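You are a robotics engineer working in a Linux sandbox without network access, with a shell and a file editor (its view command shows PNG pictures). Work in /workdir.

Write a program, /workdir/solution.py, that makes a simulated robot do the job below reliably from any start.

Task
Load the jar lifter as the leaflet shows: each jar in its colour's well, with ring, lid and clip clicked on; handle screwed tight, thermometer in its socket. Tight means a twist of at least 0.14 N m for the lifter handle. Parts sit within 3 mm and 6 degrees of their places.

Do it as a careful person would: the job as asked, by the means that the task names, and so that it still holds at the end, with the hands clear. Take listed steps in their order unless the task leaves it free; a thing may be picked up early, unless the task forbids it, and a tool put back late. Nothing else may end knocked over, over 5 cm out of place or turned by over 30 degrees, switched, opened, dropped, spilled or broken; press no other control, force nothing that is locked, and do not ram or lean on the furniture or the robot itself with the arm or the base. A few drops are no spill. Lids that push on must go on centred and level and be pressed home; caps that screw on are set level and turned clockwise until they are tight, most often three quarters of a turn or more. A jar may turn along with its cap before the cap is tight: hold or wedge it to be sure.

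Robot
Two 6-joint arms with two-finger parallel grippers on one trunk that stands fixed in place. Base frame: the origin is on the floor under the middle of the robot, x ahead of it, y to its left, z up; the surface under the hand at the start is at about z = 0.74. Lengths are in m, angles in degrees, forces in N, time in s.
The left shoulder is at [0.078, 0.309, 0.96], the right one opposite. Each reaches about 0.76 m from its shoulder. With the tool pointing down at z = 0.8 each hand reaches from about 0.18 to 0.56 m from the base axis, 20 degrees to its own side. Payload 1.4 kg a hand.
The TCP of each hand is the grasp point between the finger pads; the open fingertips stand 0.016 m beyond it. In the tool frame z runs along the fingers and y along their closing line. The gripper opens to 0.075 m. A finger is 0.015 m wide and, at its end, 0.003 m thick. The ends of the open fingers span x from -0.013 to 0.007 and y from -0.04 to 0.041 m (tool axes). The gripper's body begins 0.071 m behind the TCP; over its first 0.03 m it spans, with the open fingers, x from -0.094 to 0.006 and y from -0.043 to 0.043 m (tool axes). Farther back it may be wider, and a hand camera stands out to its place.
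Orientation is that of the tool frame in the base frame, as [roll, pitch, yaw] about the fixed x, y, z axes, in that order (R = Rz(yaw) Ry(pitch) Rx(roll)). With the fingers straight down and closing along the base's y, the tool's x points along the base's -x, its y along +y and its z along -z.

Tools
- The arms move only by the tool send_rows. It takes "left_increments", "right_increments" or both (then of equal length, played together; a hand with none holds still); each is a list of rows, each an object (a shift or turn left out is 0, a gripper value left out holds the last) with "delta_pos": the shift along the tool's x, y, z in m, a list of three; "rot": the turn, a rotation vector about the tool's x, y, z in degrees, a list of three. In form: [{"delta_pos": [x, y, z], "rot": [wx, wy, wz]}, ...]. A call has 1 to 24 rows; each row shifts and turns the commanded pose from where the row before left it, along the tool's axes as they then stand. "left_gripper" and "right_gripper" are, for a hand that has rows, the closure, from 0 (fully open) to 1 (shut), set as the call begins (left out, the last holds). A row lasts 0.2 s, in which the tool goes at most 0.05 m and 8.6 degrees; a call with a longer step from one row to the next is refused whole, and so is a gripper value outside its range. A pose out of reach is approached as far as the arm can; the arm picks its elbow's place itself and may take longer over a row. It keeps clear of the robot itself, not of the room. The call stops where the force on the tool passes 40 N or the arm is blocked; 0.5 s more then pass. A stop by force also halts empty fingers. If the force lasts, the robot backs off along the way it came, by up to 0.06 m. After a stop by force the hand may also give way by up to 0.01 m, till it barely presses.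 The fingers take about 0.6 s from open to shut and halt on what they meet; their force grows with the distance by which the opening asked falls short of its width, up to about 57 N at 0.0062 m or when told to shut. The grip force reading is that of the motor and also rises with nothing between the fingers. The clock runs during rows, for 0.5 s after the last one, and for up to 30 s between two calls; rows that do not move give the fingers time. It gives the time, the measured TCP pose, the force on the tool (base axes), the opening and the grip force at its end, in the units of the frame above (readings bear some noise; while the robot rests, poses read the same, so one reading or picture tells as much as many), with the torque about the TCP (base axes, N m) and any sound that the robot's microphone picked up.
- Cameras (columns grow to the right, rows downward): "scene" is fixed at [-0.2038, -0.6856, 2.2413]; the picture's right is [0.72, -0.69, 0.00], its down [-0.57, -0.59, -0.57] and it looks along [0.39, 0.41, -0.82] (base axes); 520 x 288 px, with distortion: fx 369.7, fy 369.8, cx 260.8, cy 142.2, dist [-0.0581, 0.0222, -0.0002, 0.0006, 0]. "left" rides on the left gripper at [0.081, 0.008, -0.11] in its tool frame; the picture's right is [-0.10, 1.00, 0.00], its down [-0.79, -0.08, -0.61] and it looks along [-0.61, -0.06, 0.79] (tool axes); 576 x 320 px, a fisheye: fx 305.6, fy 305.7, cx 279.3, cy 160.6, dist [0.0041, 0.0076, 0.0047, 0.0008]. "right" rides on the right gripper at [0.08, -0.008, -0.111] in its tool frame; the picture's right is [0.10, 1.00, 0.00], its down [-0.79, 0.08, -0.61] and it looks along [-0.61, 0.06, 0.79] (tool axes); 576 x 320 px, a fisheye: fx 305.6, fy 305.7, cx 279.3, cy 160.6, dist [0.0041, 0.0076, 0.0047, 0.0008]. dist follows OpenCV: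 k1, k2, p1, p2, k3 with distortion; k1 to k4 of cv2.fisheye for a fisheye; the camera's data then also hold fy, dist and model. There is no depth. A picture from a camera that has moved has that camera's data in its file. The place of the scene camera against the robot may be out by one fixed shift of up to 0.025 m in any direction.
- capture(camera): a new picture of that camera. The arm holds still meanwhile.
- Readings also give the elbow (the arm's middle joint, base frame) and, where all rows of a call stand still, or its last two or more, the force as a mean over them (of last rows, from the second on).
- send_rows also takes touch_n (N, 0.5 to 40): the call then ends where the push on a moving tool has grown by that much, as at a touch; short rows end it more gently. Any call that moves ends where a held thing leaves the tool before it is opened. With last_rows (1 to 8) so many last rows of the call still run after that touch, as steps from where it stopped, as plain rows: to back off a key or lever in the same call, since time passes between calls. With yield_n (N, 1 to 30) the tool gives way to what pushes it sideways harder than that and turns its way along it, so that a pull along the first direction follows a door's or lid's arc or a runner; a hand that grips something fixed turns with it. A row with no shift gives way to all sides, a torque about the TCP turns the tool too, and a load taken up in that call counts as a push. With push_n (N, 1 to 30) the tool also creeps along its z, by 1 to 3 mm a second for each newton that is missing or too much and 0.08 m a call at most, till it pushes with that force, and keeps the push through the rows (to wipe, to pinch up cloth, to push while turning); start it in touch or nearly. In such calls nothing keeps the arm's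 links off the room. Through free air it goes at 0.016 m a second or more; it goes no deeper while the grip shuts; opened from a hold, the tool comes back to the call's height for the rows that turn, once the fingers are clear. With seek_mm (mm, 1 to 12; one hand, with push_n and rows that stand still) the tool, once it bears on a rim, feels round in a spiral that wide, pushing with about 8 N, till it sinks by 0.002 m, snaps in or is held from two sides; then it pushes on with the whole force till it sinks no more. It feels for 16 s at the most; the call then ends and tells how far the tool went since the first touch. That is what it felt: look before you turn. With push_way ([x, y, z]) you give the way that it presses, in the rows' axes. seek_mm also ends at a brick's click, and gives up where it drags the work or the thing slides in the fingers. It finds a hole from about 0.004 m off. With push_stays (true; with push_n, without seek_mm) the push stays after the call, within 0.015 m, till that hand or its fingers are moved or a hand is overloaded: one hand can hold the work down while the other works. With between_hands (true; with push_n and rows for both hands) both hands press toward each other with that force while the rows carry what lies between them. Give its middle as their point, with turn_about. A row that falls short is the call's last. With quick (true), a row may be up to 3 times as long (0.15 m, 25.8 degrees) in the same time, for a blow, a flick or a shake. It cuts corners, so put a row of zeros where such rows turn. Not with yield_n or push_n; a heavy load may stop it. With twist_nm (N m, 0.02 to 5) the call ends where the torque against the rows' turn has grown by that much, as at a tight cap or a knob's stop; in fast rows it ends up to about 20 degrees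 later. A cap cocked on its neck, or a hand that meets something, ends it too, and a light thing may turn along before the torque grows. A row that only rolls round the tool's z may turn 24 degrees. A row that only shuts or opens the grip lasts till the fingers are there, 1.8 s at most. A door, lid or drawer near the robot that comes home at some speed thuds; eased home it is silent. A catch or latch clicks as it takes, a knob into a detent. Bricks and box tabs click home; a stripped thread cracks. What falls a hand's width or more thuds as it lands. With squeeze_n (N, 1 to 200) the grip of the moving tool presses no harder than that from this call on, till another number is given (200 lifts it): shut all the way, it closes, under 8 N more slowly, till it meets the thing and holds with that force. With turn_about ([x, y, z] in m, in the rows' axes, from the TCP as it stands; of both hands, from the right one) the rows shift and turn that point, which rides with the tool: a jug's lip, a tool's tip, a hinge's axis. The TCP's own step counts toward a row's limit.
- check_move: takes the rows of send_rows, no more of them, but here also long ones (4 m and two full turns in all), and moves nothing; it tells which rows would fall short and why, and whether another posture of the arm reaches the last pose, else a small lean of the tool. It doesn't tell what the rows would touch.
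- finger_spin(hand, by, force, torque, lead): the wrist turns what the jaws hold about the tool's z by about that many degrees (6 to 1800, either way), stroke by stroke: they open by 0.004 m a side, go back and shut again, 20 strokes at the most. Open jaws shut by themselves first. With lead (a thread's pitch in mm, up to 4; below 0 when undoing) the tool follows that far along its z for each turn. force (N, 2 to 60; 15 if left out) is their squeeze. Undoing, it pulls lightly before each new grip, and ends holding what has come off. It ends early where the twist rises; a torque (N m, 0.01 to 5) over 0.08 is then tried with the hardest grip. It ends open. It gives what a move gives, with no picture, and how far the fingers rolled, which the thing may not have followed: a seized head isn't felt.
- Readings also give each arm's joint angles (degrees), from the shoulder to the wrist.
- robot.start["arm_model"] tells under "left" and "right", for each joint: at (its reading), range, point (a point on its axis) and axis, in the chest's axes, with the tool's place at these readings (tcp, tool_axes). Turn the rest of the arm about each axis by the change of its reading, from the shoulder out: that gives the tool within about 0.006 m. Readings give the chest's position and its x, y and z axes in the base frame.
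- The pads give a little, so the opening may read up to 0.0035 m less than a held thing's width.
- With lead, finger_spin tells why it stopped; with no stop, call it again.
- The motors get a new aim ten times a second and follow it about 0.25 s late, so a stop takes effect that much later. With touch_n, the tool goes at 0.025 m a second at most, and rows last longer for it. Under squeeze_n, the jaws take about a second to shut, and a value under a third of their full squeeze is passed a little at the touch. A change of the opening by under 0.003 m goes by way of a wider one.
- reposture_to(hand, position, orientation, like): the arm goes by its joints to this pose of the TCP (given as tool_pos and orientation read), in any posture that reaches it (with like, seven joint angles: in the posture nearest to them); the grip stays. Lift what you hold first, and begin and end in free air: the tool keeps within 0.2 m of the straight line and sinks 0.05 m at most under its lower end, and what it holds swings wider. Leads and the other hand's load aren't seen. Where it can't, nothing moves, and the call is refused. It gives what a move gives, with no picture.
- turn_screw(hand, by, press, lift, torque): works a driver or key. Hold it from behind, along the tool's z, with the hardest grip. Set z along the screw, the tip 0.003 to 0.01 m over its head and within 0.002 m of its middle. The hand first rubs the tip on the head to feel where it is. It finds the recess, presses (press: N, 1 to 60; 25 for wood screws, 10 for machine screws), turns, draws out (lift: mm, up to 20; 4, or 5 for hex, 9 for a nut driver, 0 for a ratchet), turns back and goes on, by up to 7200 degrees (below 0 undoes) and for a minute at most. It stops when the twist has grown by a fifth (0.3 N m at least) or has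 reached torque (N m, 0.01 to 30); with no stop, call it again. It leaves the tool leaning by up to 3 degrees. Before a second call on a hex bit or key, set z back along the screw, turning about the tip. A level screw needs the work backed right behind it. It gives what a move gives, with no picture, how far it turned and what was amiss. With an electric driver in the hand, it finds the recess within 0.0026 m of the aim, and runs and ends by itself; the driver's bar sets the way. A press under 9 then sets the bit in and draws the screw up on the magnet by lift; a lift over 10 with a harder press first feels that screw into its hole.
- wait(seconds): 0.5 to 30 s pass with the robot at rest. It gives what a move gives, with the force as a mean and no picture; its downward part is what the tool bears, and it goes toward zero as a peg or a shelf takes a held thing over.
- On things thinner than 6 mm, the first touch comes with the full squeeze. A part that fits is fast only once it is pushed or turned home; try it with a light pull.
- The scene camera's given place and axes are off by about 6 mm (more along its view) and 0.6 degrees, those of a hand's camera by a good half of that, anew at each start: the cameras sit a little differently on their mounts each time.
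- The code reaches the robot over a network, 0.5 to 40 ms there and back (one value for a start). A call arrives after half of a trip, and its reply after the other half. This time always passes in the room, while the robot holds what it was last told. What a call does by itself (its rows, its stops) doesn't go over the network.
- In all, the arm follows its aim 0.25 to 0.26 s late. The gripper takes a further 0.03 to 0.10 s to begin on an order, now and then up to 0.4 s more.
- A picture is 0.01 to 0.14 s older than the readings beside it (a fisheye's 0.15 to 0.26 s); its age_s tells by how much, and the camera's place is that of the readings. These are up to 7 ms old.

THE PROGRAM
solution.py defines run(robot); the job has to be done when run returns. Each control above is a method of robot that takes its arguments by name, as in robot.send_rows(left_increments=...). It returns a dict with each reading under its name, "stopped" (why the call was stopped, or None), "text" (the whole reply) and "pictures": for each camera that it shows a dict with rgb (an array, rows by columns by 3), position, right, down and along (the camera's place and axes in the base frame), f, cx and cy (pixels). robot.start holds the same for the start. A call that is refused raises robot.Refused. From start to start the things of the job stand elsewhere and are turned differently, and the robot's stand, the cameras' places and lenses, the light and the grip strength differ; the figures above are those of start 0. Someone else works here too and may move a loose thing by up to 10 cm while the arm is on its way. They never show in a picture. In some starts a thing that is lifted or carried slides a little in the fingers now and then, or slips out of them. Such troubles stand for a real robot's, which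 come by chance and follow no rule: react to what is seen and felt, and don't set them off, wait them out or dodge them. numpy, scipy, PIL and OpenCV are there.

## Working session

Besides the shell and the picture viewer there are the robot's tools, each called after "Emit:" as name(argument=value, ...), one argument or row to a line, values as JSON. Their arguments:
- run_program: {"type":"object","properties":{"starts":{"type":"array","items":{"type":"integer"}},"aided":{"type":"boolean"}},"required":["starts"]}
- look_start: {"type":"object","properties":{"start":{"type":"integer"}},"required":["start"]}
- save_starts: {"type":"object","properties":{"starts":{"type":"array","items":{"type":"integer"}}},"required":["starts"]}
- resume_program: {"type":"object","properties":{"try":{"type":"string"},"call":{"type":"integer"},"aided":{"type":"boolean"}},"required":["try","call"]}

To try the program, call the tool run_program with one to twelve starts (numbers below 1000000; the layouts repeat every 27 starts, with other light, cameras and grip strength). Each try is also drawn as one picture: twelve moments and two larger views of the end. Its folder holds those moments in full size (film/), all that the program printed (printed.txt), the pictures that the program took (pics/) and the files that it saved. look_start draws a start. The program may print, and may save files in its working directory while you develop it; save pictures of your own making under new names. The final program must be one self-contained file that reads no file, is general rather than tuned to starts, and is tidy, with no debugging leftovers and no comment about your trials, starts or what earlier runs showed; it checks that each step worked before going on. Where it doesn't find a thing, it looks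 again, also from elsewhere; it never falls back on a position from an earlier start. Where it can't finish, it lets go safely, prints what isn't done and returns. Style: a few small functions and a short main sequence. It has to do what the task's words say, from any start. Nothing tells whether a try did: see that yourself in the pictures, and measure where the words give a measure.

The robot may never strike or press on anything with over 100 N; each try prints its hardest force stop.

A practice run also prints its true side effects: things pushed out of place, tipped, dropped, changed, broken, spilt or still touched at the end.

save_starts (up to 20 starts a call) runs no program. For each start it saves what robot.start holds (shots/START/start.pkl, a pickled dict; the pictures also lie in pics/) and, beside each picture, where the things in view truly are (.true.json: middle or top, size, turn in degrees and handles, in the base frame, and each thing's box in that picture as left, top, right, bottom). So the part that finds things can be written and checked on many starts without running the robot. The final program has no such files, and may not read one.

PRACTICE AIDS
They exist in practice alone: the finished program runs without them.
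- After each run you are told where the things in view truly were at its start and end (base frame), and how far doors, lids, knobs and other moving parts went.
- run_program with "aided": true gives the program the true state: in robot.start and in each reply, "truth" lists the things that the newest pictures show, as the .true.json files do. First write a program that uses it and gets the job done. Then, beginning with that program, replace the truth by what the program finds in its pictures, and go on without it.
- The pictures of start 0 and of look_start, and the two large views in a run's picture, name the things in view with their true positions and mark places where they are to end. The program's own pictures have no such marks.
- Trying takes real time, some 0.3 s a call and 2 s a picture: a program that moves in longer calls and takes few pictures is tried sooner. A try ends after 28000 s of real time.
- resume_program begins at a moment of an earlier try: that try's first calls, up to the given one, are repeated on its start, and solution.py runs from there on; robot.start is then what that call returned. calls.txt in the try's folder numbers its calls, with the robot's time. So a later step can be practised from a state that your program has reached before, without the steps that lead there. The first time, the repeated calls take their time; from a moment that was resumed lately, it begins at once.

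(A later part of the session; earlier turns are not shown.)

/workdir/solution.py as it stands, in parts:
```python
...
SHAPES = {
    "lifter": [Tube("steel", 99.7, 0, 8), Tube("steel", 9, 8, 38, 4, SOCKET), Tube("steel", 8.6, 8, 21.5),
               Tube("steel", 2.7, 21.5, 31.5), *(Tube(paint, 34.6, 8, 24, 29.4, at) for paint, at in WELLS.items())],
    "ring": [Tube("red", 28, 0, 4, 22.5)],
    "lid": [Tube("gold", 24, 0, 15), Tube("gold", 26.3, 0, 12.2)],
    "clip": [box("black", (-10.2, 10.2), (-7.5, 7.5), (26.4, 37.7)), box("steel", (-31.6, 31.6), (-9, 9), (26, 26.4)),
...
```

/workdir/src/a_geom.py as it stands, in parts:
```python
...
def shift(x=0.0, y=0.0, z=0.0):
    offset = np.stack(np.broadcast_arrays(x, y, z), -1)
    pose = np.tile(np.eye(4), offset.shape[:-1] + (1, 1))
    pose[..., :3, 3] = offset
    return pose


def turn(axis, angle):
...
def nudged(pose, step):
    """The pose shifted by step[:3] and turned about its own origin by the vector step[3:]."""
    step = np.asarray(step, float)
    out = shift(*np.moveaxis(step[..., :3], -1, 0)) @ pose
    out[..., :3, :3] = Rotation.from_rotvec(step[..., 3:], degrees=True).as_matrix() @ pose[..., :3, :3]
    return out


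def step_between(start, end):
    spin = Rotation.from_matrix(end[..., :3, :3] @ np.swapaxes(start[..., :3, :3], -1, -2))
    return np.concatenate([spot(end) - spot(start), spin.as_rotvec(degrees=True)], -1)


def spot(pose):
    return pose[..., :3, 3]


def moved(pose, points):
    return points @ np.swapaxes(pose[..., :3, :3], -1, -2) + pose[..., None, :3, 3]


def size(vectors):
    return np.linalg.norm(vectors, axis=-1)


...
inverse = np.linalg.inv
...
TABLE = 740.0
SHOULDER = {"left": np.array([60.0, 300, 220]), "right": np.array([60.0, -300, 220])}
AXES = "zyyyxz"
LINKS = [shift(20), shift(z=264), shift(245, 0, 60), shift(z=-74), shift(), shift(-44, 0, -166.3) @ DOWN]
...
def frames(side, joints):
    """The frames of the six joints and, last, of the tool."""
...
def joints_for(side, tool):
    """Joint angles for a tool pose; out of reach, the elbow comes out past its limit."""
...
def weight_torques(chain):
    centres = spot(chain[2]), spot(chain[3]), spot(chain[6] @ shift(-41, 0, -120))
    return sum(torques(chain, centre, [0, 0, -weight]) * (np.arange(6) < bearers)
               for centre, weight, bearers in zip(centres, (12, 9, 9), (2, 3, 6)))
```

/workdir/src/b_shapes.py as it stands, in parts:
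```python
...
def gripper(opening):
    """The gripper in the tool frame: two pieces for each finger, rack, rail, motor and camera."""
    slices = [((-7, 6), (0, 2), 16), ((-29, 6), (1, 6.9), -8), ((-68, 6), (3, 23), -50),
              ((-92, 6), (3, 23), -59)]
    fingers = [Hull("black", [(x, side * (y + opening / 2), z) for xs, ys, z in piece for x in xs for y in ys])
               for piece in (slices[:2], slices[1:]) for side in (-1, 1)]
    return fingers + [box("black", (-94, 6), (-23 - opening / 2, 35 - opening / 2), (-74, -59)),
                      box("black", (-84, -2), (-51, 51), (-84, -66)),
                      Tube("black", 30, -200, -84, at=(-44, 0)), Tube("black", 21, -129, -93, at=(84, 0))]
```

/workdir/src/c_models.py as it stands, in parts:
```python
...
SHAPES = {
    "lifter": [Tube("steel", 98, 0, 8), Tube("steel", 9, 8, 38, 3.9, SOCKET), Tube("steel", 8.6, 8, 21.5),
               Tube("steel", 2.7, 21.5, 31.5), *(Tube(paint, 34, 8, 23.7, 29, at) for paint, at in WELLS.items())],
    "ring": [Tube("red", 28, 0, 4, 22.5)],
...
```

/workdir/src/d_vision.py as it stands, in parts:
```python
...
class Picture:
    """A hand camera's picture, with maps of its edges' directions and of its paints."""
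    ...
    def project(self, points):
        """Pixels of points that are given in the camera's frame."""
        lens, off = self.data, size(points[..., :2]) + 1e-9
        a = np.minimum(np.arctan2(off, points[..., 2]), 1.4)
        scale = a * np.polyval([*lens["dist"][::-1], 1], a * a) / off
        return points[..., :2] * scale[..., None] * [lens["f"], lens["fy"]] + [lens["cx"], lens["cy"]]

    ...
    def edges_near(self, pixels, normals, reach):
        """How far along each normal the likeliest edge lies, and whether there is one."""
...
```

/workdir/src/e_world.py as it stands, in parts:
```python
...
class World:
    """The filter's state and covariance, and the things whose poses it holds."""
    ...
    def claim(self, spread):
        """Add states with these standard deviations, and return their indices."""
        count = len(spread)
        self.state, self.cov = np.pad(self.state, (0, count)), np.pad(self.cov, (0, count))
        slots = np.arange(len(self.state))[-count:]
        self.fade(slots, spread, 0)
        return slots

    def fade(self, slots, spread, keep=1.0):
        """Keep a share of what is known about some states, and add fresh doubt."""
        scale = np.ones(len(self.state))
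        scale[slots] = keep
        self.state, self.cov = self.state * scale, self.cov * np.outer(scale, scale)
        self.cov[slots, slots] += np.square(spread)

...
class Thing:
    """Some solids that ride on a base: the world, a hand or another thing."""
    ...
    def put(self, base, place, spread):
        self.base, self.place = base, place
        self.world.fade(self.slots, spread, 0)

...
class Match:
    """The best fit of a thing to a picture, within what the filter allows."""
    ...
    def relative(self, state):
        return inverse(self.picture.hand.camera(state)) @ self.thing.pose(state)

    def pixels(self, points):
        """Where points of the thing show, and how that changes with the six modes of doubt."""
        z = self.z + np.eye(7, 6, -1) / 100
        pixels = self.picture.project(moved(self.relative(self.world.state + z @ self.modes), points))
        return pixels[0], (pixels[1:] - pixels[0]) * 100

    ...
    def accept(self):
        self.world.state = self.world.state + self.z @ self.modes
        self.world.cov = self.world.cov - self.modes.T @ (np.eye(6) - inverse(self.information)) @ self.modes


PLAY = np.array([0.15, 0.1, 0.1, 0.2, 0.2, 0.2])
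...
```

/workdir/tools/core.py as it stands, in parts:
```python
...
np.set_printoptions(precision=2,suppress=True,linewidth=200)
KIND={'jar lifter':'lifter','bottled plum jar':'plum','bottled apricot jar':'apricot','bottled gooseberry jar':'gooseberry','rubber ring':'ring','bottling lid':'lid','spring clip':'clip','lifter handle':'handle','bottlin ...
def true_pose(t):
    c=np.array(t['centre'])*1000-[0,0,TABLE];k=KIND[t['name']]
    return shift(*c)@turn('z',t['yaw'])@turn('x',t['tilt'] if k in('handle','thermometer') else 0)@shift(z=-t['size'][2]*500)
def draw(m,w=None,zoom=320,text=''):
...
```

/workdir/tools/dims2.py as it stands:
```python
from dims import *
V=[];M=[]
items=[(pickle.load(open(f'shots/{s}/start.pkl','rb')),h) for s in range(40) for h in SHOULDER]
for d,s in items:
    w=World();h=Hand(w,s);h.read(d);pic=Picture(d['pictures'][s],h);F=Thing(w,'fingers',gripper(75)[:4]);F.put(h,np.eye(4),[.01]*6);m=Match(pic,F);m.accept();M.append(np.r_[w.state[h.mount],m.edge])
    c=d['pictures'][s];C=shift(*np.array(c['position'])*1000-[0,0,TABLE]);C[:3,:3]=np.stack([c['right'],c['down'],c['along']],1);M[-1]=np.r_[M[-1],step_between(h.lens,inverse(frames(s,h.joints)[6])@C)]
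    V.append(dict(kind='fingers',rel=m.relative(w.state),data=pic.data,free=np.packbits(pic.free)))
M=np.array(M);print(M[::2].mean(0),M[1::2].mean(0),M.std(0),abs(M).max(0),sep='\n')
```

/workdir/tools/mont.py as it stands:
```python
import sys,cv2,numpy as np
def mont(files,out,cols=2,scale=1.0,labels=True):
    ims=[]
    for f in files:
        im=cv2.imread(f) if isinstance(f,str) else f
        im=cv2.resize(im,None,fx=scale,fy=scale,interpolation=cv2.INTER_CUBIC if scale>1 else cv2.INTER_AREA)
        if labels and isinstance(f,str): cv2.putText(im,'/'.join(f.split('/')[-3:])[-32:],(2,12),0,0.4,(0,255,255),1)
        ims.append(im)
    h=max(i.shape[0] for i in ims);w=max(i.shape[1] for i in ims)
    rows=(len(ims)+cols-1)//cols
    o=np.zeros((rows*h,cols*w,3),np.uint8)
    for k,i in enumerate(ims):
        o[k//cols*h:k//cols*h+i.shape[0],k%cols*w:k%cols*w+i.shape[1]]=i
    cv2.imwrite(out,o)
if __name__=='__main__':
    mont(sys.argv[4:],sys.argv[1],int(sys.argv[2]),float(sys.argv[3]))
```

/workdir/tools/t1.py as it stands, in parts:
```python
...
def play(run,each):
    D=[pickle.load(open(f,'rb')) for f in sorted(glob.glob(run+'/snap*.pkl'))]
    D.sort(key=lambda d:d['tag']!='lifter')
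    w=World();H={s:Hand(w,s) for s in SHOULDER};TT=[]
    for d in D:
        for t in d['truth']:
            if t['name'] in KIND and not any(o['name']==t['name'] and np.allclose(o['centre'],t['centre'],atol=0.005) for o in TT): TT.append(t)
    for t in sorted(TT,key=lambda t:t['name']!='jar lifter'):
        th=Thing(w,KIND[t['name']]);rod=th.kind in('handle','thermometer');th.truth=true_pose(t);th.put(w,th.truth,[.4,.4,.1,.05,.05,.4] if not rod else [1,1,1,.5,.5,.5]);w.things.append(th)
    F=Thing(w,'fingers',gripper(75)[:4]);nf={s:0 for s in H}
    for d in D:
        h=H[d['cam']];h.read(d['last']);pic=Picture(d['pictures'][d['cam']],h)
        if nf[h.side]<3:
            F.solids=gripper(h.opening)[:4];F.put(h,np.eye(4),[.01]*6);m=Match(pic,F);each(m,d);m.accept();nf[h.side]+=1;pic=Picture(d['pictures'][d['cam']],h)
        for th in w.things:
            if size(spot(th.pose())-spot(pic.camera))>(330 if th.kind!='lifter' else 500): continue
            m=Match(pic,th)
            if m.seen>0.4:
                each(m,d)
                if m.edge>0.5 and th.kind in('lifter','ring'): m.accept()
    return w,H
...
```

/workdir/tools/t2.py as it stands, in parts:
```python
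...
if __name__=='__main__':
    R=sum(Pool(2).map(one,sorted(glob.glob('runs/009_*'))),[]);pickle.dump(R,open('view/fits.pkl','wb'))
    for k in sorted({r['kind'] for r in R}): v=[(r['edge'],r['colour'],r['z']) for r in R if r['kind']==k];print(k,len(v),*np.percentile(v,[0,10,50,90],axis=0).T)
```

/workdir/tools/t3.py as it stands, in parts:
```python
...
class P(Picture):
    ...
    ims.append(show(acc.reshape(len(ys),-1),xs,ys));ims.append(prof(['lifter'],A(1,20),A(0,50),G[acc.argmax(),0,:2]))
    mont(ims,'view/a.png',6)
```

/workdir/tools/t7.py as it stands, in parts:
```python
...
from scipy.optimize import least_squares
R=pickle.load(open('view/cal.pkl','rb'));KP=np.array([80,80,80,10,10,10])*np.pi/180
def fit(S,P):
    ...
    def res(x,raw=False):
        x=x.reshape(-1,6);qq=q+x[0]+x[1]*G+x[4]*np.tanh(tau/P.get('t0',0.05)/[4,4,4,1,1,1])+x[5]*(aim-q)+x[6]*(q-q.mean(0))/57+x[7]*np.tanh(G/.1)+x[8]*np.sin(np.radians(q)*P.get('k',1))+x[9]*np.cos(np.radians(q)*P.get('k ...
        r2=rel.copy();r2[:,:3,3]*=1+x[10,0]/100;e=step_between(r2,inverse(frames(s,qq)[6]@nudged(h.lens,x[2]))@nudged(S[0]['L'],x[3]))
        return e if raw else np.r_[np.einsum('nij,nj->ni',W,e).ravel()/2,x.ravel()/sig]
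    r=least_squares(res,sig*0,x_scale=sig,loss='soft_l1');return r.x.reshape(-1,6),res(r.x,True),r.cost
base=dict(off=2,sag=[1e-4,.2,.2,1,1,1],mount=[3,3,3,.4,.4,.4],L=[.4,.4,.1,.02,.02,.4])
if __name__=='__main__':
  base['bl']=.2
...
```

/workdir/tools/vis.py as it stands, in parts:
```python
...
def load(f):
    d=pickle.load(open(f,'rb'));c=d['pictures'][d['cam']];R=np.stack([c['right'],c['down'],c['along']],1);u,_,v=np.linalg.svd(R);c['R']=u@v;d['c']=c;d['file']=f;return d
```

```bash
cd /workdir && python3 - <<'EOF'
s=open('src/b_shapes.py').read()
s=s.replace('side * (y + opening / 2)','side * (y + 0.513 * opening)').replace('(3, 23)','(3, 23.6)').replace('(1, 6.9)','(1, 7.1)')
open('src/b_shapes.py','w').write(s)
s=open('src/e_world.py').read()
s=s[:s.index('PLAY = ')]+'''PLAY = np.array([0.1, 0.08, 0.08, 0.12, 0.12, 0.12])
BACKLASH = np.array([0.17, 0, 0, 0.1, 0.1, 0.05])
STIFFNESS = np.radians([80, 80, 80, 10, 10, 10])  # N m per degree
FOOT = [5, 5, 3, 0.5, 0.5, 0.3]
LINK = 0.01


class Hand:
    """Where a hand truly is: its motors' readings, corrected by the filter."""

    def __init__(self, world, side):
        self.world, self.side, self.joints, self.aim = world, side, np.zeros(6), None
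        self.offset, self.sag = world.claim([1.8] * 6), world.claim([0.01, 0.1, 0.2, 0.4, 0.4, 0.01])
        self.foot, self.mount = world.claim(FOOT), world.claim([3, 2, 3.5, 0.3, 0.3, 0.3])
        self.play = world.claim(PLAY)
        self.links = world.claim([LINK] * 3)
        self.sign = np.sign(SHOULDER[side][1])
        self.lens = shift(80.3, 7.9 * self.sign, -110.8) @ turn("z", 90 + 5.6 * self.sign) @ turn("x", -37.74)

    def pose(self, state=None):
        x = self.world.state if state is None else state
        joints = self.joints + self.lash + x[..., self.offset] + x[..., self.sag] * self.load + x[..., self.play]
        foot = shift(*SHOULDER[self.side])
        f = frames(self.side, joints)
        f[6][..., :3, 3] += sum(x[..., self.links[i], None] * f[i + 1][..., :3, a] for i, a in enumerate((2, 0, 2)))
        return nudged(foot, x[..., self.foot]) @ inverse(foot) @ f[6]

    def camera(self, state):
        return self.pose(state) @ nudged(self.lens, state[..., self.mount])

    def read(self, reply):
        tool = shift(*np.multiply(reply[self.side + "_tool_pos"], 1000) - [0, 0, TABLE])
        tool[:3, :3] = Rotation.from_euler("xyz", reply[self.side + "_orientation"], degrees=True).as_matrix()
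        joints = joints_for(self.side, tool)
        keep = np.exp(-np.abs(joints - self.joints) / 3)
        self.world.fade(self.play, PLAY * np.sqrt(1 - keep**2), keep)
        self.joints, self.opening = joints, reply[self.side + "_opening"] * 1000
        self.aim = joints if self.aim is None or reply["stopped"] else self.aim
        self.load = weight_torques(frames(self.side, joints))
        self.lash = BACKLASH * np.tanh((self.load - STIFFNESS * (self.aim - joints)) / np.repeat([0.2, 0.05], 3))


'''
open('src/e_world.py','w').write(s)
EOF
cat > tools/t8.py <<'EOF'
import core
from core import *
from multiprocessing import Pool
def one(a):
    run,core.FOOT,core.LINK=a;out=[]
    D=[pickle.load(open(f,'rb')) for f in sorted(glob.glob(run+'/snap*.pkl'))];D.sort(key=lambda d:(d['tag']!='lifter',d['tag']!='survey'))
    w=World();H={s:Hand(w,s) for s in SHOULDER};L=Thing(w,'lifter');L.put(w,true_pose([t for d in D for t in d['truth'] if t['name']=='jar lifter'][0]),[.3,.3,.1,.02,.02,.3]);F=Thing(w,'fingers',gripper(75)[:4]);X=Thing(w,'lid')
    for i,d in enumerate(D):
        h=H[d['cam']];p,R=d['cmd'][h.side];T=shift(*p*1000-[0,0,TABLE]);T[:3,:3]=R;h.aim=joints_for(h.side,T);h.read(d['last']);pic=Picture(d['pictures'][d['cam']],h)
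        if isinstance(d['tag'],str):
            if i%3==0: F.solids=gripper(h.opening)[:4];F.put(h,np.eye(4),[.01]*6);Match(pic,F).accept()
            m=Match(pic,L)
            if m.edge>.55 and m.seen>.3: m.accept()
        elif KIND.get(d['tag'][0]) in('lid','ring','clip'):
            t=[t for t in d['truth'] if t['name']==d['tag'][0] and np.allclose(t['centre'],d['tag'][1],atol=.003)]
            if not t: continue
            X.kind=KIND[t[0]['name']];X.solids=SHAPES[X.kind];X.put(w,true_pose(t[0]),[3,3,3,.1,.1,1]);m=Match(pic,X)
            if m.edge>.6: out.append(spot(pic.camera@m.relative(w.state+m.z@m.modes))-spot(X.place))
    return out
if __name__=='__main__':
    for f,l in (([.01]*6,.01),([5,5,3,.5,.5,.3],.01),([.01]*6,3),([3,3,3,.01,.01,.01],.01),([3,3,2,.2,.2,.2],2)):
        E=np.array(sum(Pool(2).map(one,[(r,f,l) for r in sorted(glob.glob('runs/009_*'))]),[]));print(f,l,len(E),E.mean(0),E.std(0),abs(E).max(0))
EOF
python3 tools/dims2.py; python3 tools/t8.py
```

```text
[-0.01  0.53  2.29 -0.1   0.11  0.03  0.41  0.03  0.02 -0.34  0.    0.    0.01]
[ 0.53 -0.1   2.09  0.02  0.11 -0.06  0.42 -0.01  0.08  0.32 -0.    0.01  0.02]
[3.21 1.66 3.39 0.16 0.08 0.13 0.03 0.49 0.35 0.5  0.05 0.05 0.06]
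[ 8.01  5.55 10.61  0.4   0.32  0.32  0.48  2.39  0.81  3.08  0.11  0.17  0.14]
[0.01, 0.01, 0.01, 0.01, 0.01, 0.01] 0.01 51 [-0.97 -1.88 -4.65] [2.84 4.44 2.54] [ 9.41 12.96 10.4 ]
[5, 5, 3, 0.5, 0.5, 0.3] 0.01 51 [ 0.15 -0.39 -3.24] [1.94 1.53 1.75] [7.15 3.45 8.24]
[0.01, 0.01, 0.01, 0.01, 0.01, 0.01] 3 51 [-1.35 -1.83 -5.2 ] [2.94 4.31 2.15] [ 9.15 12.4  10.04]
[3, 3, 3, 0.01, 0.01, 0.01] 0.01 51 [-0.5  -0.51 -4.53] [2.32 1.94 2.25] [6.99 4.61 9.88]
[3, 3, 2, 0.2, 0.2, 0.2] 2 51 [-0.46 -0.7  -3.92] [2.24 2.09 1.79] [6.94 5.34 8.77]
```

```bash
cd /workdir && cat > tools/t9.py <<'EOF'
from t1 import *
from scipy.optimize import least_squares
from multiprocessing import Pool
import collections
def one(run):
    V=collections.defaultdict(list)
    def each(m,d):
        if m.thing.kind in('lifter','ring','lid','clip') and m.edge>.6:
            V[id(d)].append((m.thing.kind,m.thing.truth,m.points,m.pixels(m.points)[0]+m.normals*m.miss[:,None],m.normals,m.trust/(1+4*m.miss**2),m.picture))
    w,H=play(run,each);V=[v for v in V.values() if v[0][0]=='lifter' and len(v)>=3]
    def res(x):
        out=[]
        for i,v in enumerate(V):
            for k,T,p,g,n,wt,pic in v:
                if k=='lifter': p=p*(1+x[0]/100);T=nudged(T,[x[2],x[3],0,0,0,x[4]])
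                c=np.array([pic.data['cx'],pic.data['cy']]);u=(pic.project(moved(inverse(nudged(pic.camera,x[5+6*i:11+6*i]))@T,p))-c)*(1+x[1]/100)+c;out.append(((u-g)*n).sum(1)*np.sqrt(wt))
        return np.r_[np.concatenate(out),x[2:5]*10]
    r=least_squares(res,np.zeros(5+6*len(V)));return run,len(V),r.x[:5],[w.state[h.foot] for h in H.values()]
if __name__=='__main__':
    for o in Pool(2).map(one,sorted(glob.glob('runs/009_*'))): print(*o)
EOF
sed -i 's/>(330 if/>(430 if/' tools/t1.py; python3 tools/t9.py
```

```text
runs/009_start1 20 [ 0.26 -0.17  0.87 -0.6   0.14] [array([10.99,  1.68,  1.89,  0.04, -0.05, -0.  ]), array([ 4.52,  2.29,  2.56, -0.29, -0.45,  0.02])]
runs/009_start11 9 [ 0.12 -0.02  0.71  0.06  0.07] [array([-10.95,  -2.16,  -0.58,  -0.17,   0.54,  -0.  ]), array([ 2.19,  3.07,  4.53, -0.5 , -0.19,  0.01])]
runs/009_start15 12 [ 0.56 -0.19  1.36 -0.56 -0.04] [array([ 5.65, -3.08, -2.51, -0.33, -0.91, -0.03]), array([14.75,  2.78,  2.88, -0.27, -0.63,  0.01])]
runs/009_start24 6 [ 0.91  0.8   0.87 -0.25 -0.22] [array([ 6.76, -2.67, -0.47,  0.18, -0.22, -0.01]), array([ 5.08,  4.84,  3.17, -0.33, -1.19,  0.04])]
runs/009_start6 14 [ 0.39 -0.18  1.2   0.12  0.38] [array([ 1.75, -0.  ,  0.25, -0.14, -0.76, -0.  ]), array([ 3.61,  0.28,  1.83, -0.7 , -1.07, -0.01])]
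runs/009_start8 11 [ 0.55 -0.13  0.89  0.28  0.02] [array([-17.64,  -0.04,  -0.7 ,   0.08,   0.4 ,  -0.01]), array([ 9.88,  3.49,  0.49, -0.27, -0.57,  0.02])]
```

```bash
cd /workdir && python3 - <<'EOF'
s=open('tools/t8.py').read()
s=s.replace("(([.01]*6,.01),([5,5,3,.5,.5,.3],.01),([.01]*6,3),([3,3,3,.01,.01,.01],.01),([3,3,2,.2,.2,.2],2))","(([12,8,8,1,1,.3],.01),([12,8,8,1,1,.3],3),([12,8,8,.01,.01,.3],.01))")
open('tools/t8.py','w').write(s)
EOF
python3 tools/t8.py
cat > tools/t10.py <<'EOF'
from t1 import *
import core
from multiprocessing import Pool
core.FOOT=[12,8,8,1,1,.3]
def one(run):
    out=[]
    def each(m,d):
        if m.thing.kind in('lifter','ring','lid','clip') and m.edge>.62 and size(spot(m.relative(m.world.state)))<350:
            pic=m.picture;h=pic.hand;rel=m.relative(m.world.state+m.z@m.modes);p,R=d['cmd'][h.side];T=shift(*p*1000-[0,0,TABLE]);T[:3,:3]=R
            f0=lambda x:(pic.project(moved(nudged(rel,x),m.points))*m.normals).sum(1);J=np.array([(f0(e*1e-3)-f0(e*0))*1e3 for e in np.eye(6)]);wt=m.trust/(1+4*m.miss**2);I=(J*wt)@J.T+np.eye(6)*1e-3;dx=np.linalg.solve(I+np.eye(6)*.01,J@(wt*m.miss));rel=nudged(rel,dx)
            out.append(dict(key=(run,h.side),side=h.side,rel=rel,I=I,q=h.joints,aim=joints_for(h.side,T),L=m.thing.truth,kind=m.thing.kind,dx=dx))
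    w,H=play(run,each);return out
if __name__=='__main__':
    R=sum(Pool(2).map(one,sorted(glob.glob('runs/009_*'))),[]);pickle.dump(R,open('view/cal2.pkl','wb'))
    for k in ('lifter','ring','lid','clip'): print(k,np.median([r['dx'] for r in R if r['kind']==k],0))
EOF
python3 tools/t10.py
cat > tools/t11.py <<'EOF'
from core import *
from scipy.optimize import least_squares
R=pickle.load(open('view/cal2.pkl','rb'))+pickle.load(open('view/cal.pkl','rb'))
KEYS=('off','sag','mount','L','foot','gain','l0','l1','l2','l3','l4','gb')
def fit(S,P):
    s=S[0]['side'];h=Hand(World(),s);q=np.array([r['q'] for r in S]);aim=np.array([r['aim'] for r in S]);G=weight_torques(frames(s,q));lash=BACKLASH*np.tanh((G-STIFFNESS*(aim-q))/np.repeat([.2,.05],3))
    rel=np.array([r['rel'] for r in S]);L=np.array([r['L'] for r in S]);isl=np.array([[r.get('kind','lifter')=='lifter'] for r in S])
    W=np.array([np.linalg.cholesky(inverse(inverse(r['I'])*1+np.diag([.2,.2,.2,.05,.05,.05] if l else [.5,.5,.5,1,1,1])**2)).T for r,l in zip(S,isl)])
    sig=np.concatenate([np.broadcast_to(P.get(k,0),6) for k in KEYS]).astype(float);on=sig>0
    def full(y): x=sig*0;x[on]=y*sig[on];return x.reshape(-1,6)
    def res(y):
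        x=full(y);qq=q+x[0]+x[1]*G+lash+x[5]*(q-q.mean(0))/57+x[11]*np.tanh(G/.1);T=nudged(shift(*SHOULDER[s]),x[4])
        for i in range(6): T=T@turn(AXES[i],qq[:,i])@(nudged(LINKS[i],x[6+i]) if i<5 else LINKS[i])
        e=step_between(rel,inverse(T@nudged(h.lens,x[2]))@nudged(L,x[3]*isl))
        return np.r_[np.einsum('nij,nj->ni',W,e).ravel()/1.5,y]
    r=least_squares(res,np.zeros(on.sum()),loss='soft_l1');return full(r.x),r.cost+.5*np.linalg.slogdet(r.jac.T@r.jac)[1]
base=dict(off=2,sag=[0,.1,.2,.5,.5,0],mount=[3,2,3.5,.3,.3,.3],L=[.4,.4,.1,0,0,.4],foot=[10,6,4,.6,.6,0])
for name,ch in [('base',{}),('notilt',dict(foot=[10,6,4,0,0,0])),('gain',dict(gain=1)),('gb',dict(gb=.2)),('linkp',{f'l{i}':[1.5]*3+[0]*3 for i in range(5)}),('linkr',{f'l{i}':[0]*3+[.3]*3 for i in range(5)}),('Lz',dict(L=[.4,.4,2,0,0,.4]))]:
    o=[fit([r for r in R if r['key']==k],{**base,**ch}) for k in sorted({r['key'] for r in R})];X=np.array([a[0] for a in o]);print(name,int(sum(a[1] for a in o)),[int(a[1]) for a in o])
    for k in (ch or base): print('    ',k,X[:,KEYS.index(k)].mean(0),X[:,KEYS.index(k)].std(0))
    if name=='base': print(X[:,4].round(1).T)
EOF
python3 tools/t11.py
```

```text
[12, 8, 8, 1, 1, 0.3] 0.01 51 [ 0.39 -0.27 -3.19] [1.79 1.54 1.84] [7.25 4.05 8.38]
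[12, 8, 8, 1, 1, 0.3] 3 51 [ 0.06 -0.37 -3.66] [1.66 1.7  1.76] [6.05 4.11 8.62]
[12, 8, 8, 0.01, 0.01, 0.3] 0.01 51 [-0.2  -0.16 -4.52] [1.86 1.86 2.22] [ 7.02  5.43 10.08]
lifter [-0.01  0.01 -0.2   0.07 -0.07 -0.04]
ring [-0.08 -0.19  0.69 -0.   -0.14 -0.24]
lid [-0.09 -0.04  0.1   0.15 -0.11 -0.23]
clip [ 0.11 -0.53  1.2   0.19 -0.01  0.03]
base 1486 [99, 85, 118, 92, 83, 99, 70, 93, 86, 99, 51, 109, 95, 109, 97, 94]
     off [-0.04  0.09  0.03  0.36  0.09  0.72] [0.53 0.44 0.68 1.92 1.39 1.61]
     sag [0.   0.04 0.05 0.29 0.32 0.  ] [0.   0.02 0.15 0.25 0.28 0.  ]
     mount [ 1.58  0.22 -2.46 -0.03 -0.16 -0.02] [3.04 1.33 2.5  0.15 0.17 0.06]
     L [ 0.09 -0.04  0.26  0.    0.    0.05] [0.32 0.12 0.4  0.   0.   0.19]
     foot [ 3.    0.64 -3.32  0.02 -0.69  0.  ] [8.37 2.67 2.37 0.44 0.27 0.  ]
[[ 11.2   1.1 -14.3   0.4   4.9  16.    7.8   2.8   2.5   2.6 -17.9   9.1   1.8   7.9   9.7   2.3]
 [  1.2   1.4  -2.2   2.1  -3.    4.6  -2.    5.1   0.4  -0.9   2.7   1.8  -1.1  -4.3   0.7   3.9]
 [ -2.5   0.3  -1.4  -0.3  -8.1  -1.2  -5.7  -3.3  -3.6  -0.6  -2.3  -3.7  -4.6  -3.8  -4.8  -7.5]
 [  0.5  -0.5   0.5  -0.5   0.4  -0.6   0.8  -0.5   0.6  -0.5  -0.2  -0.3   0.1   0.1   0.2   0. ]
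 [ -1.1  -0.8  -0.4  -0.7  -0.8  -0.4  -0.6  -1.1  -0.7  -1.2  -0.8  -0.6  -0.4  -0.4  -0.2  -0.8]
 [  0.    0.    0.    0.    0.    0.    0.    0.    0.    0.    0.    0.    0.    0.    0.    0. ]]
notilt 1788 [128, 102, 127, 114, 97, 118, 100, 137, 111, 141, 52, 124, 100, 114, 101, 113]
     foot [ 4.48  0.86 -1.68  0.    0.    0.  ] [8.54 2.43 2.58 0.   0.   0.  ]
gain 1599 [107, 93, 124, 101, 86, 107, 75, 96, 94, 106, 58, 113, 104, 119, 104, 104]
     gain [-0.1   0.05 -0.18 -0.17 -0.22  0.02] [0.13 0.62 0.16 0.26 0.16 0.04]
gb 1499 [99, 87, 117, 93, 84, 100, 71, 94, 86, 98, 52, 110, 96, 111, 97, 95]
     gb [ 0.    0.    0.    0.03  0.08 -0.01] [0.   0.   0.01 0.05 0.07 0.04]
linkp 1493 [100, 86, 115, 92, 80, 100, 69, 90, 88, 99, 52, 109, 98, 112, 98, 97]
     l0 [-0.4   0.07 -0.24  0.    0.    0.  ] [0.53 0.22 0.18 0.   0.   0.  ]
     l1 [ 0.06  0.07 -0.47  0.    0.    0.  ] [0.09 0.22 0.65 0.   0.   0.  ]
     l2 [-0.5   0.07 -0.05  0.    0.    0.  ] [0.68 0.22 0.2  0.   0.   0.  ]
     l3 [-0.49  0.07  0.1   0.    0.    0.  ] [0.41 0.22 0.38 0.   0.   0.  ]
     l4 [-0.49  0.28  0.32  0.    0.    0.  ] [0.41 1.21 0.28 0.   0.   0.  ]
linkr 1541 [102, 88, 117, 94, 82, 103, 72, 97, 89, 101, 54, 112, 102, 116, 102, 100]
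     l0 [ 0.    0.    0.    0.01  0.   -0.  ] [0.   0.   0.   0.13 0.01 0.01]
     l1 [ 0.    0.    0.    0.03  0.   -0.03] [0.   0.   0.   0.12 0.01 0.13]
     l2 [ 0.    0.    0.   -0.02  0.01 -0.07] [0.   0.   0.   0.05 0.02 0.12]
     l3 [ 0.    0.    0.    0.   -0.08 -0.05] [0.   0.   0.   0.02 0.06 0.2 ]
     l4 [ 0.    0.    0.    0.   -0.04  0.01] [0.   0.   0.   0.02 0.09 0.02]
Lz 1352 [85, 69, 108, 79, 71, 82, 66, 85, 77, 79, 52, 98, 95, 109, 97, 94]
     L [-0.   -0.03  2.77  0.    0.    0.01] [0.19 0.1  1.28 0.   0.   0.17]
```

```bash
cd /workdir && python3 - <<'EOF'
s=open('src/c_models.py').read()
s=s.replace('98, 0, 8)','98.3, 4, 12)').replace('9, 8, 38, 3.9','9, 12, 42, 3.9').replace('8.6, 8, 21.5','8.5, 12, 25.2').replace('2.7, 21.5, 31.5','2.7, 25.2, 35.2').replace('34, 8, 23.7, 29','34.1, 12, 27.7, 29')
open('src/c_models.py','w').write(s)
s=open('tools/t11.py').read()
s=s.replace("""('gain',dict(gain=1)),('gb',dict(gb=.2)),""","").replace("""('linkr',{f'l{i}':[0]*3+[.3]*3 for i in range(5)}),""","").replace("    if name=='base': print(X[:,4].round(1).T)\n","").replace("for k in (ch or base)","for k in (base if name in('base','notilt') else [] if name=='linkp' else ch)")
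open('tools/t11.py','w').write(s)
EOF
python3 tools/t6.py; python3 tools/t10.py; python3 tools/t11.py; python3 tools/t8.py
```

```text
[0.76 1.58 3.22 5.44]
lifter [-0.    0.   -0.    0.02 -0.01  0.  ]
ring [-0.03 -0.06  0.29 -0.1  -0.02 -0.05]
lid [-0.03  0.08 -0.17 -0.06 -0.03 -0.06]
clip [ 0.06 -0.12  0.1   0.15  0.01  0.06]
base 1301 [74, 66, 107, 77, 68, 78, 63, 83, 73, 75, 54, 83, 94, 108, 96, 93]
     off [-0.01  0.18  0.04  0.48  0.07  0.67] [0.52 0.37 0.67 1.87 1.46 1.59]
     sag [0.   0.04 0.02 0.36 0.33 0.  ] [0.   0.01 0.12 0.2  0.19 0.  ]
     mount [ 1.71  0.21 -2.84 -0.04 -0.16 -0.02] [3.08 1.31 2.33 0.15 0.17 0.06]
     L [-0.01 -0.03  0.    0.    0.    0.02] [0.22 0.11 0.01 0.   0.   0.17]
     foot [ 2.57  0.13 -1.61  0.07 -0.73  0.  ] [8.64 2.12 1.15 0.15 0.27 0.  ]
notilt 1478 [96, 79, 110, 86, 75, 83, 80, 99, 95, 99, 53, 91, 100, 113, 100, 111]
     off [-0.03 -0.56 -0.03  0.35  0.11  0.6 ] [0.6  0.6  1.05 1.87 1.6  1.66]
     sag [0.   0.05 0.12 0.12 0.03 0.  ] [0.   0.03 0.22 0.37 0.23 0.  ]
     mount [ 1.88  0.2  -2.88 -0.05 -0.21 -0.02] [2.97 1.37 2.53 0.21 0.17 0.06]
     L [ 0.08 -0.02  0.04  0.    0.   -0.05] [0.31 0.18 0.04 0.   0.   0.19]
     foot [ 4.36  0.42 -0.58  0.    0.    0.  ] [8.92 2.42 1.61 0.   0.   0.  ]
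linkp 1337 [77, 68, 107, 80, 69, 81, 66, 83, 76, 79, 54, 86, 97, 111, 97, 97]
Lz 1316 [75, 68, 108, 79, 69, 79, 64, 83, 75, 77, 54, 85, 94, 108, 96, 93]
     L [-0.02 -0.03  0.17  0.    0.    0.02] [0.22 0.11 0.26 0.   0.   0.17]
[12, 8, 8, 1, 1, 0.3] 0.01 51 [ 0.49 -0.38  0.74] [1.82 1.72 1.92] [7.23 4.34 8.39]
[12, 8, 8, 1, 1, 0.3] 3 51 [ 0.26 -0.52  0.25] [1.66 1.96 1.81] [6.18 4.51 7.56]
[12, 8, 8, 0.01, 0.01, 0.3] 0.01 51 [-0.11 -0.19 -0.59] [1.86 1.96 2.27] [7.18 5.65 6.88]
```

```bash
cd /workdir && python3 - <<'EOF'
s=open('src/e_world.py').read()
s=s.replace('FOOT = [5, 5, 3, 0.5, 0.5, 0.3]\nLINK = 0.01\n','').replace('world.claim(FOOT)','world.claim([10, 3, 3, 0.3, 0.8, 0.01])').replace('[1.8] * 6','[0.8, 0.8, 1, 2, 2, 2]').replace('        self.links = world.claim([LINK] * 3)\n','')
s=s.replace('''        f = frames(self.side, joints)
        f[6][..., :3, 3] += sum(x[..., self.links[i], None] * f[i + 1][..., :3, a] for i, a in enumerate((2, 0, 2)))
''','').replace('@ f[6]','@ frames(self.side, joints)[6]')
open('src/e_world.py','w').write(s)
s=open('tools/t11.py').read()
s=s[:s.index('for name,ch')]+'''
base['mount']=[10,10,10,.4,.4,.4];K={k:fit([r for r in R if r['key']==k],base)[0][2] for k in sorted({r['key'] for r in R})};pickle.dump(K,open('view/mounts.pkl','wb'))
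'''
open('tools/t12.py','w').write(s)
EOF
python3 tools/t12.py; cat > tools/t13.py <<'EOF'
from dims import *
K=pickle.load(open('view/mounts.pkl','rb'));E=[];ims=[]
for (run,s),mk in K.items():
    D=pickle.load(open(run,'rb'))[0] if run.endswith('pkl') else [pickle.load(open(f,'rb')) for f in sorted(glob.glob(run+'/snap*.pkl'))]
    w=World();h=Hand(w,s);F=Thing(w,'fingers',gripper(75)[:4])
    for i,d in enumerate([d for d in D if d['cam']==s][2:8]):
        h.read(d['last']);pic=Picture(d['pictures'][s],h);F.solids=gripper(h.opening)[:4];F.put(h,np.eye(4),[.01]*6);m=Match(pic,F)
        if len(ims)<2 and i in(0,5): ims.append(draw(m,zoom=800))
        m.accept()
    E.append(w.state[h.mount]-mk)
E=np.array(E);print(E.mean(0),E.std(0));mont(ims,'view/a.png',2)
EOF
python3 tools/t13.py
```

```text
[-0.65 -0.08  5.16  0.01  0.36  0.  ] [0.54 0.52 1.   0.25 0.15 0.14]
```

View /workdir/view/a.png

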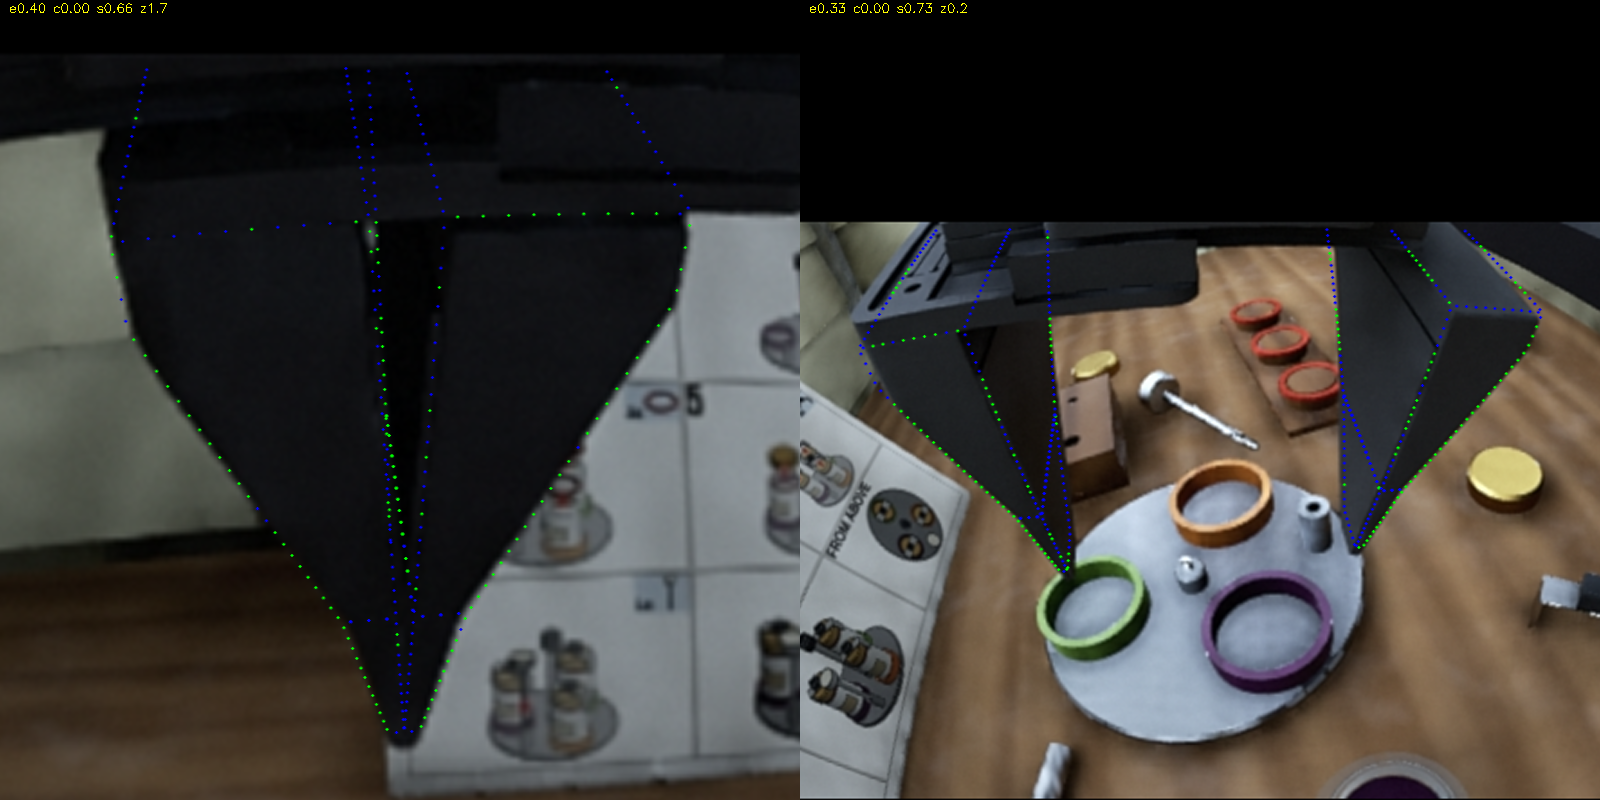

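```bash
cd /workdir && cat > tools/t14.py <<'EOF'
from dims import *
K=pickle.load(open('view/mounts.pkl','rb'));V=[]
from scipy.optimize import least_squares
for i,((run,s),mk) in enumerate(K.items()):
    D=pickle.load(open(run,'rb'))[0] if run.endswith('pkl') else [pickle.load(open(f,'rb')) for f in sorted(glob.glob(run+'/snap*.pkl'))];D=[d for d in D if d['cam']==s]
    for op in (0,37.5,75):
        S=[d for d in D if abs(d['last'][s+'_opening']*1000-op)<2]
        if S: V.append((i,Hand(World(),s).lens,S[0]['last'][s+'_opening']*1000,P(dict(data=dict(S[0]['pictures'][s],rgb=np.mean([d['pictures'][s]['rgb'] for d in S],0)),free=np.packbits(np.ones((320,576),bool))))))
M=np.array(list(K.values()))
def wire(g,op):
    k,x0,y0,z0,x1,y1,z1,x2,y2,z2,b1,b2=g;out=[]
    for sg in(-1,1):
        f=lambda x,y,z:np.array([x,sg*(y+k*op/100),z])
        for a,b,n in [(f(x0,y0,z0),f(x1,y1,z1),12),(f(x1,y1,z1),f(x2,y2,z2),16),(f(x2,y2,z2),f(x2,y2,z2-9),4),(f(x0,0,z0),f(x0,y0*.6,z0),4)]+[(f(b1,1,z1),f(b2,3,z2),10)]*(op>10):
            out+=[np.r_[a+(b-a)*t,(b-a)/size(b-a)] for t in np.linspace(.1,.85,n)]
    return np.array(out)
g=np.r_[51,6,1.5,14,6,7,-11,6,23,-53,-32,-72,M.ravel()]
for reach in (8,5,3,2,2):
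    ob=[]
    for i,lens,op,p in V:
        rel=inverse(nudged(lens,g[12+6*i:18+6*i]));L=wire(g[:12],op);u=p.project(moved(rel,L[:,:3]));t=p.project(moved(rel,L[:,:3]+L[:,3:]/10))-u;n=t[:,::-1]*[1,-1]/size(t)[:,None];off,ok=p.edges_near(u,n,reach);ob.append((u+n*off[:,None],n*ok[:,None]))
    def res(g): return np.concatenate([((p.project(moved(inverse(nudged(lens,g[12+6*i:18+6*i])),wire(g[:12],op)[:,:3]))-u)*n).sum(1) for (i,lens,op,p),(u,n) in zip(V,ob)]+[((g[12:].reshape(-1,6)-M)/[1,1,2,.3,.3,.3]).ravel()])
    r=least_squares(res,g,loss='soft_l1',f_scale=reach/4,max_nfev=12);g=r.x;print(g[:12],np.median(abs(r.fun)),(g[12:].reshape(-1,6)-M).std(0),g[12:].reshape(-1,6).mean(0))
EOF
python3 tools/t14.py
```

```text
[ 53.18   3.64   1.72  18.12   3.66   6.96 -10.6    3.49  24.24 -51.42 -38.68 -75.1 ] 0.26150047382063357 [0.24 0.58 0.58 0.19 0.07 0.16] [ 1.73  0.05 -2.97 -0.05 -0.13 -0.06]
[ 52.72   4.22   1.7   17.15   4.34   6.66 -10.88   4.32  24.01 -52.15 -37.19 -72.98] 0.22540827471543562 [0.21 0.56 0.54 0.16 0.06 0.15] [ 1.73  0.02 -2.97 -0.06 -0.14 -0.06]
[ 52.32   4.84   1.68  16.1    4.88   6.62 -11.63   5.03  23.8  -52.8  -36.61 -71.49] 0.20535162103083116 [0.2  0.52 0.55 0.14 0.06 0.15] [ 1.73  0.03 -2.97 -0.06 -0.14 -0.05]
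[ 52.9    4.05   1.69  17.45   3.93   6.72 -10.36   4.56  24.   -52.75 -37.81 -73.17] 0.18877376293774445 [0.19 0.53 0.56 0.09 0.06 0.15] [ 1.73  0.03 -2.96 -0.06 -0.15 -0.05]
[ 52.91   4.04   1.69  17.48   3.91   6.72 -10.32   4.62  24.05 -52.99 -37.81 -73.31] 0.1813085853473893 [0.18 0.53 0.54 0.08 0.06 0.15] [ 1.73  0.03 -2.96 -0.06 -0.15 -0.05]
```

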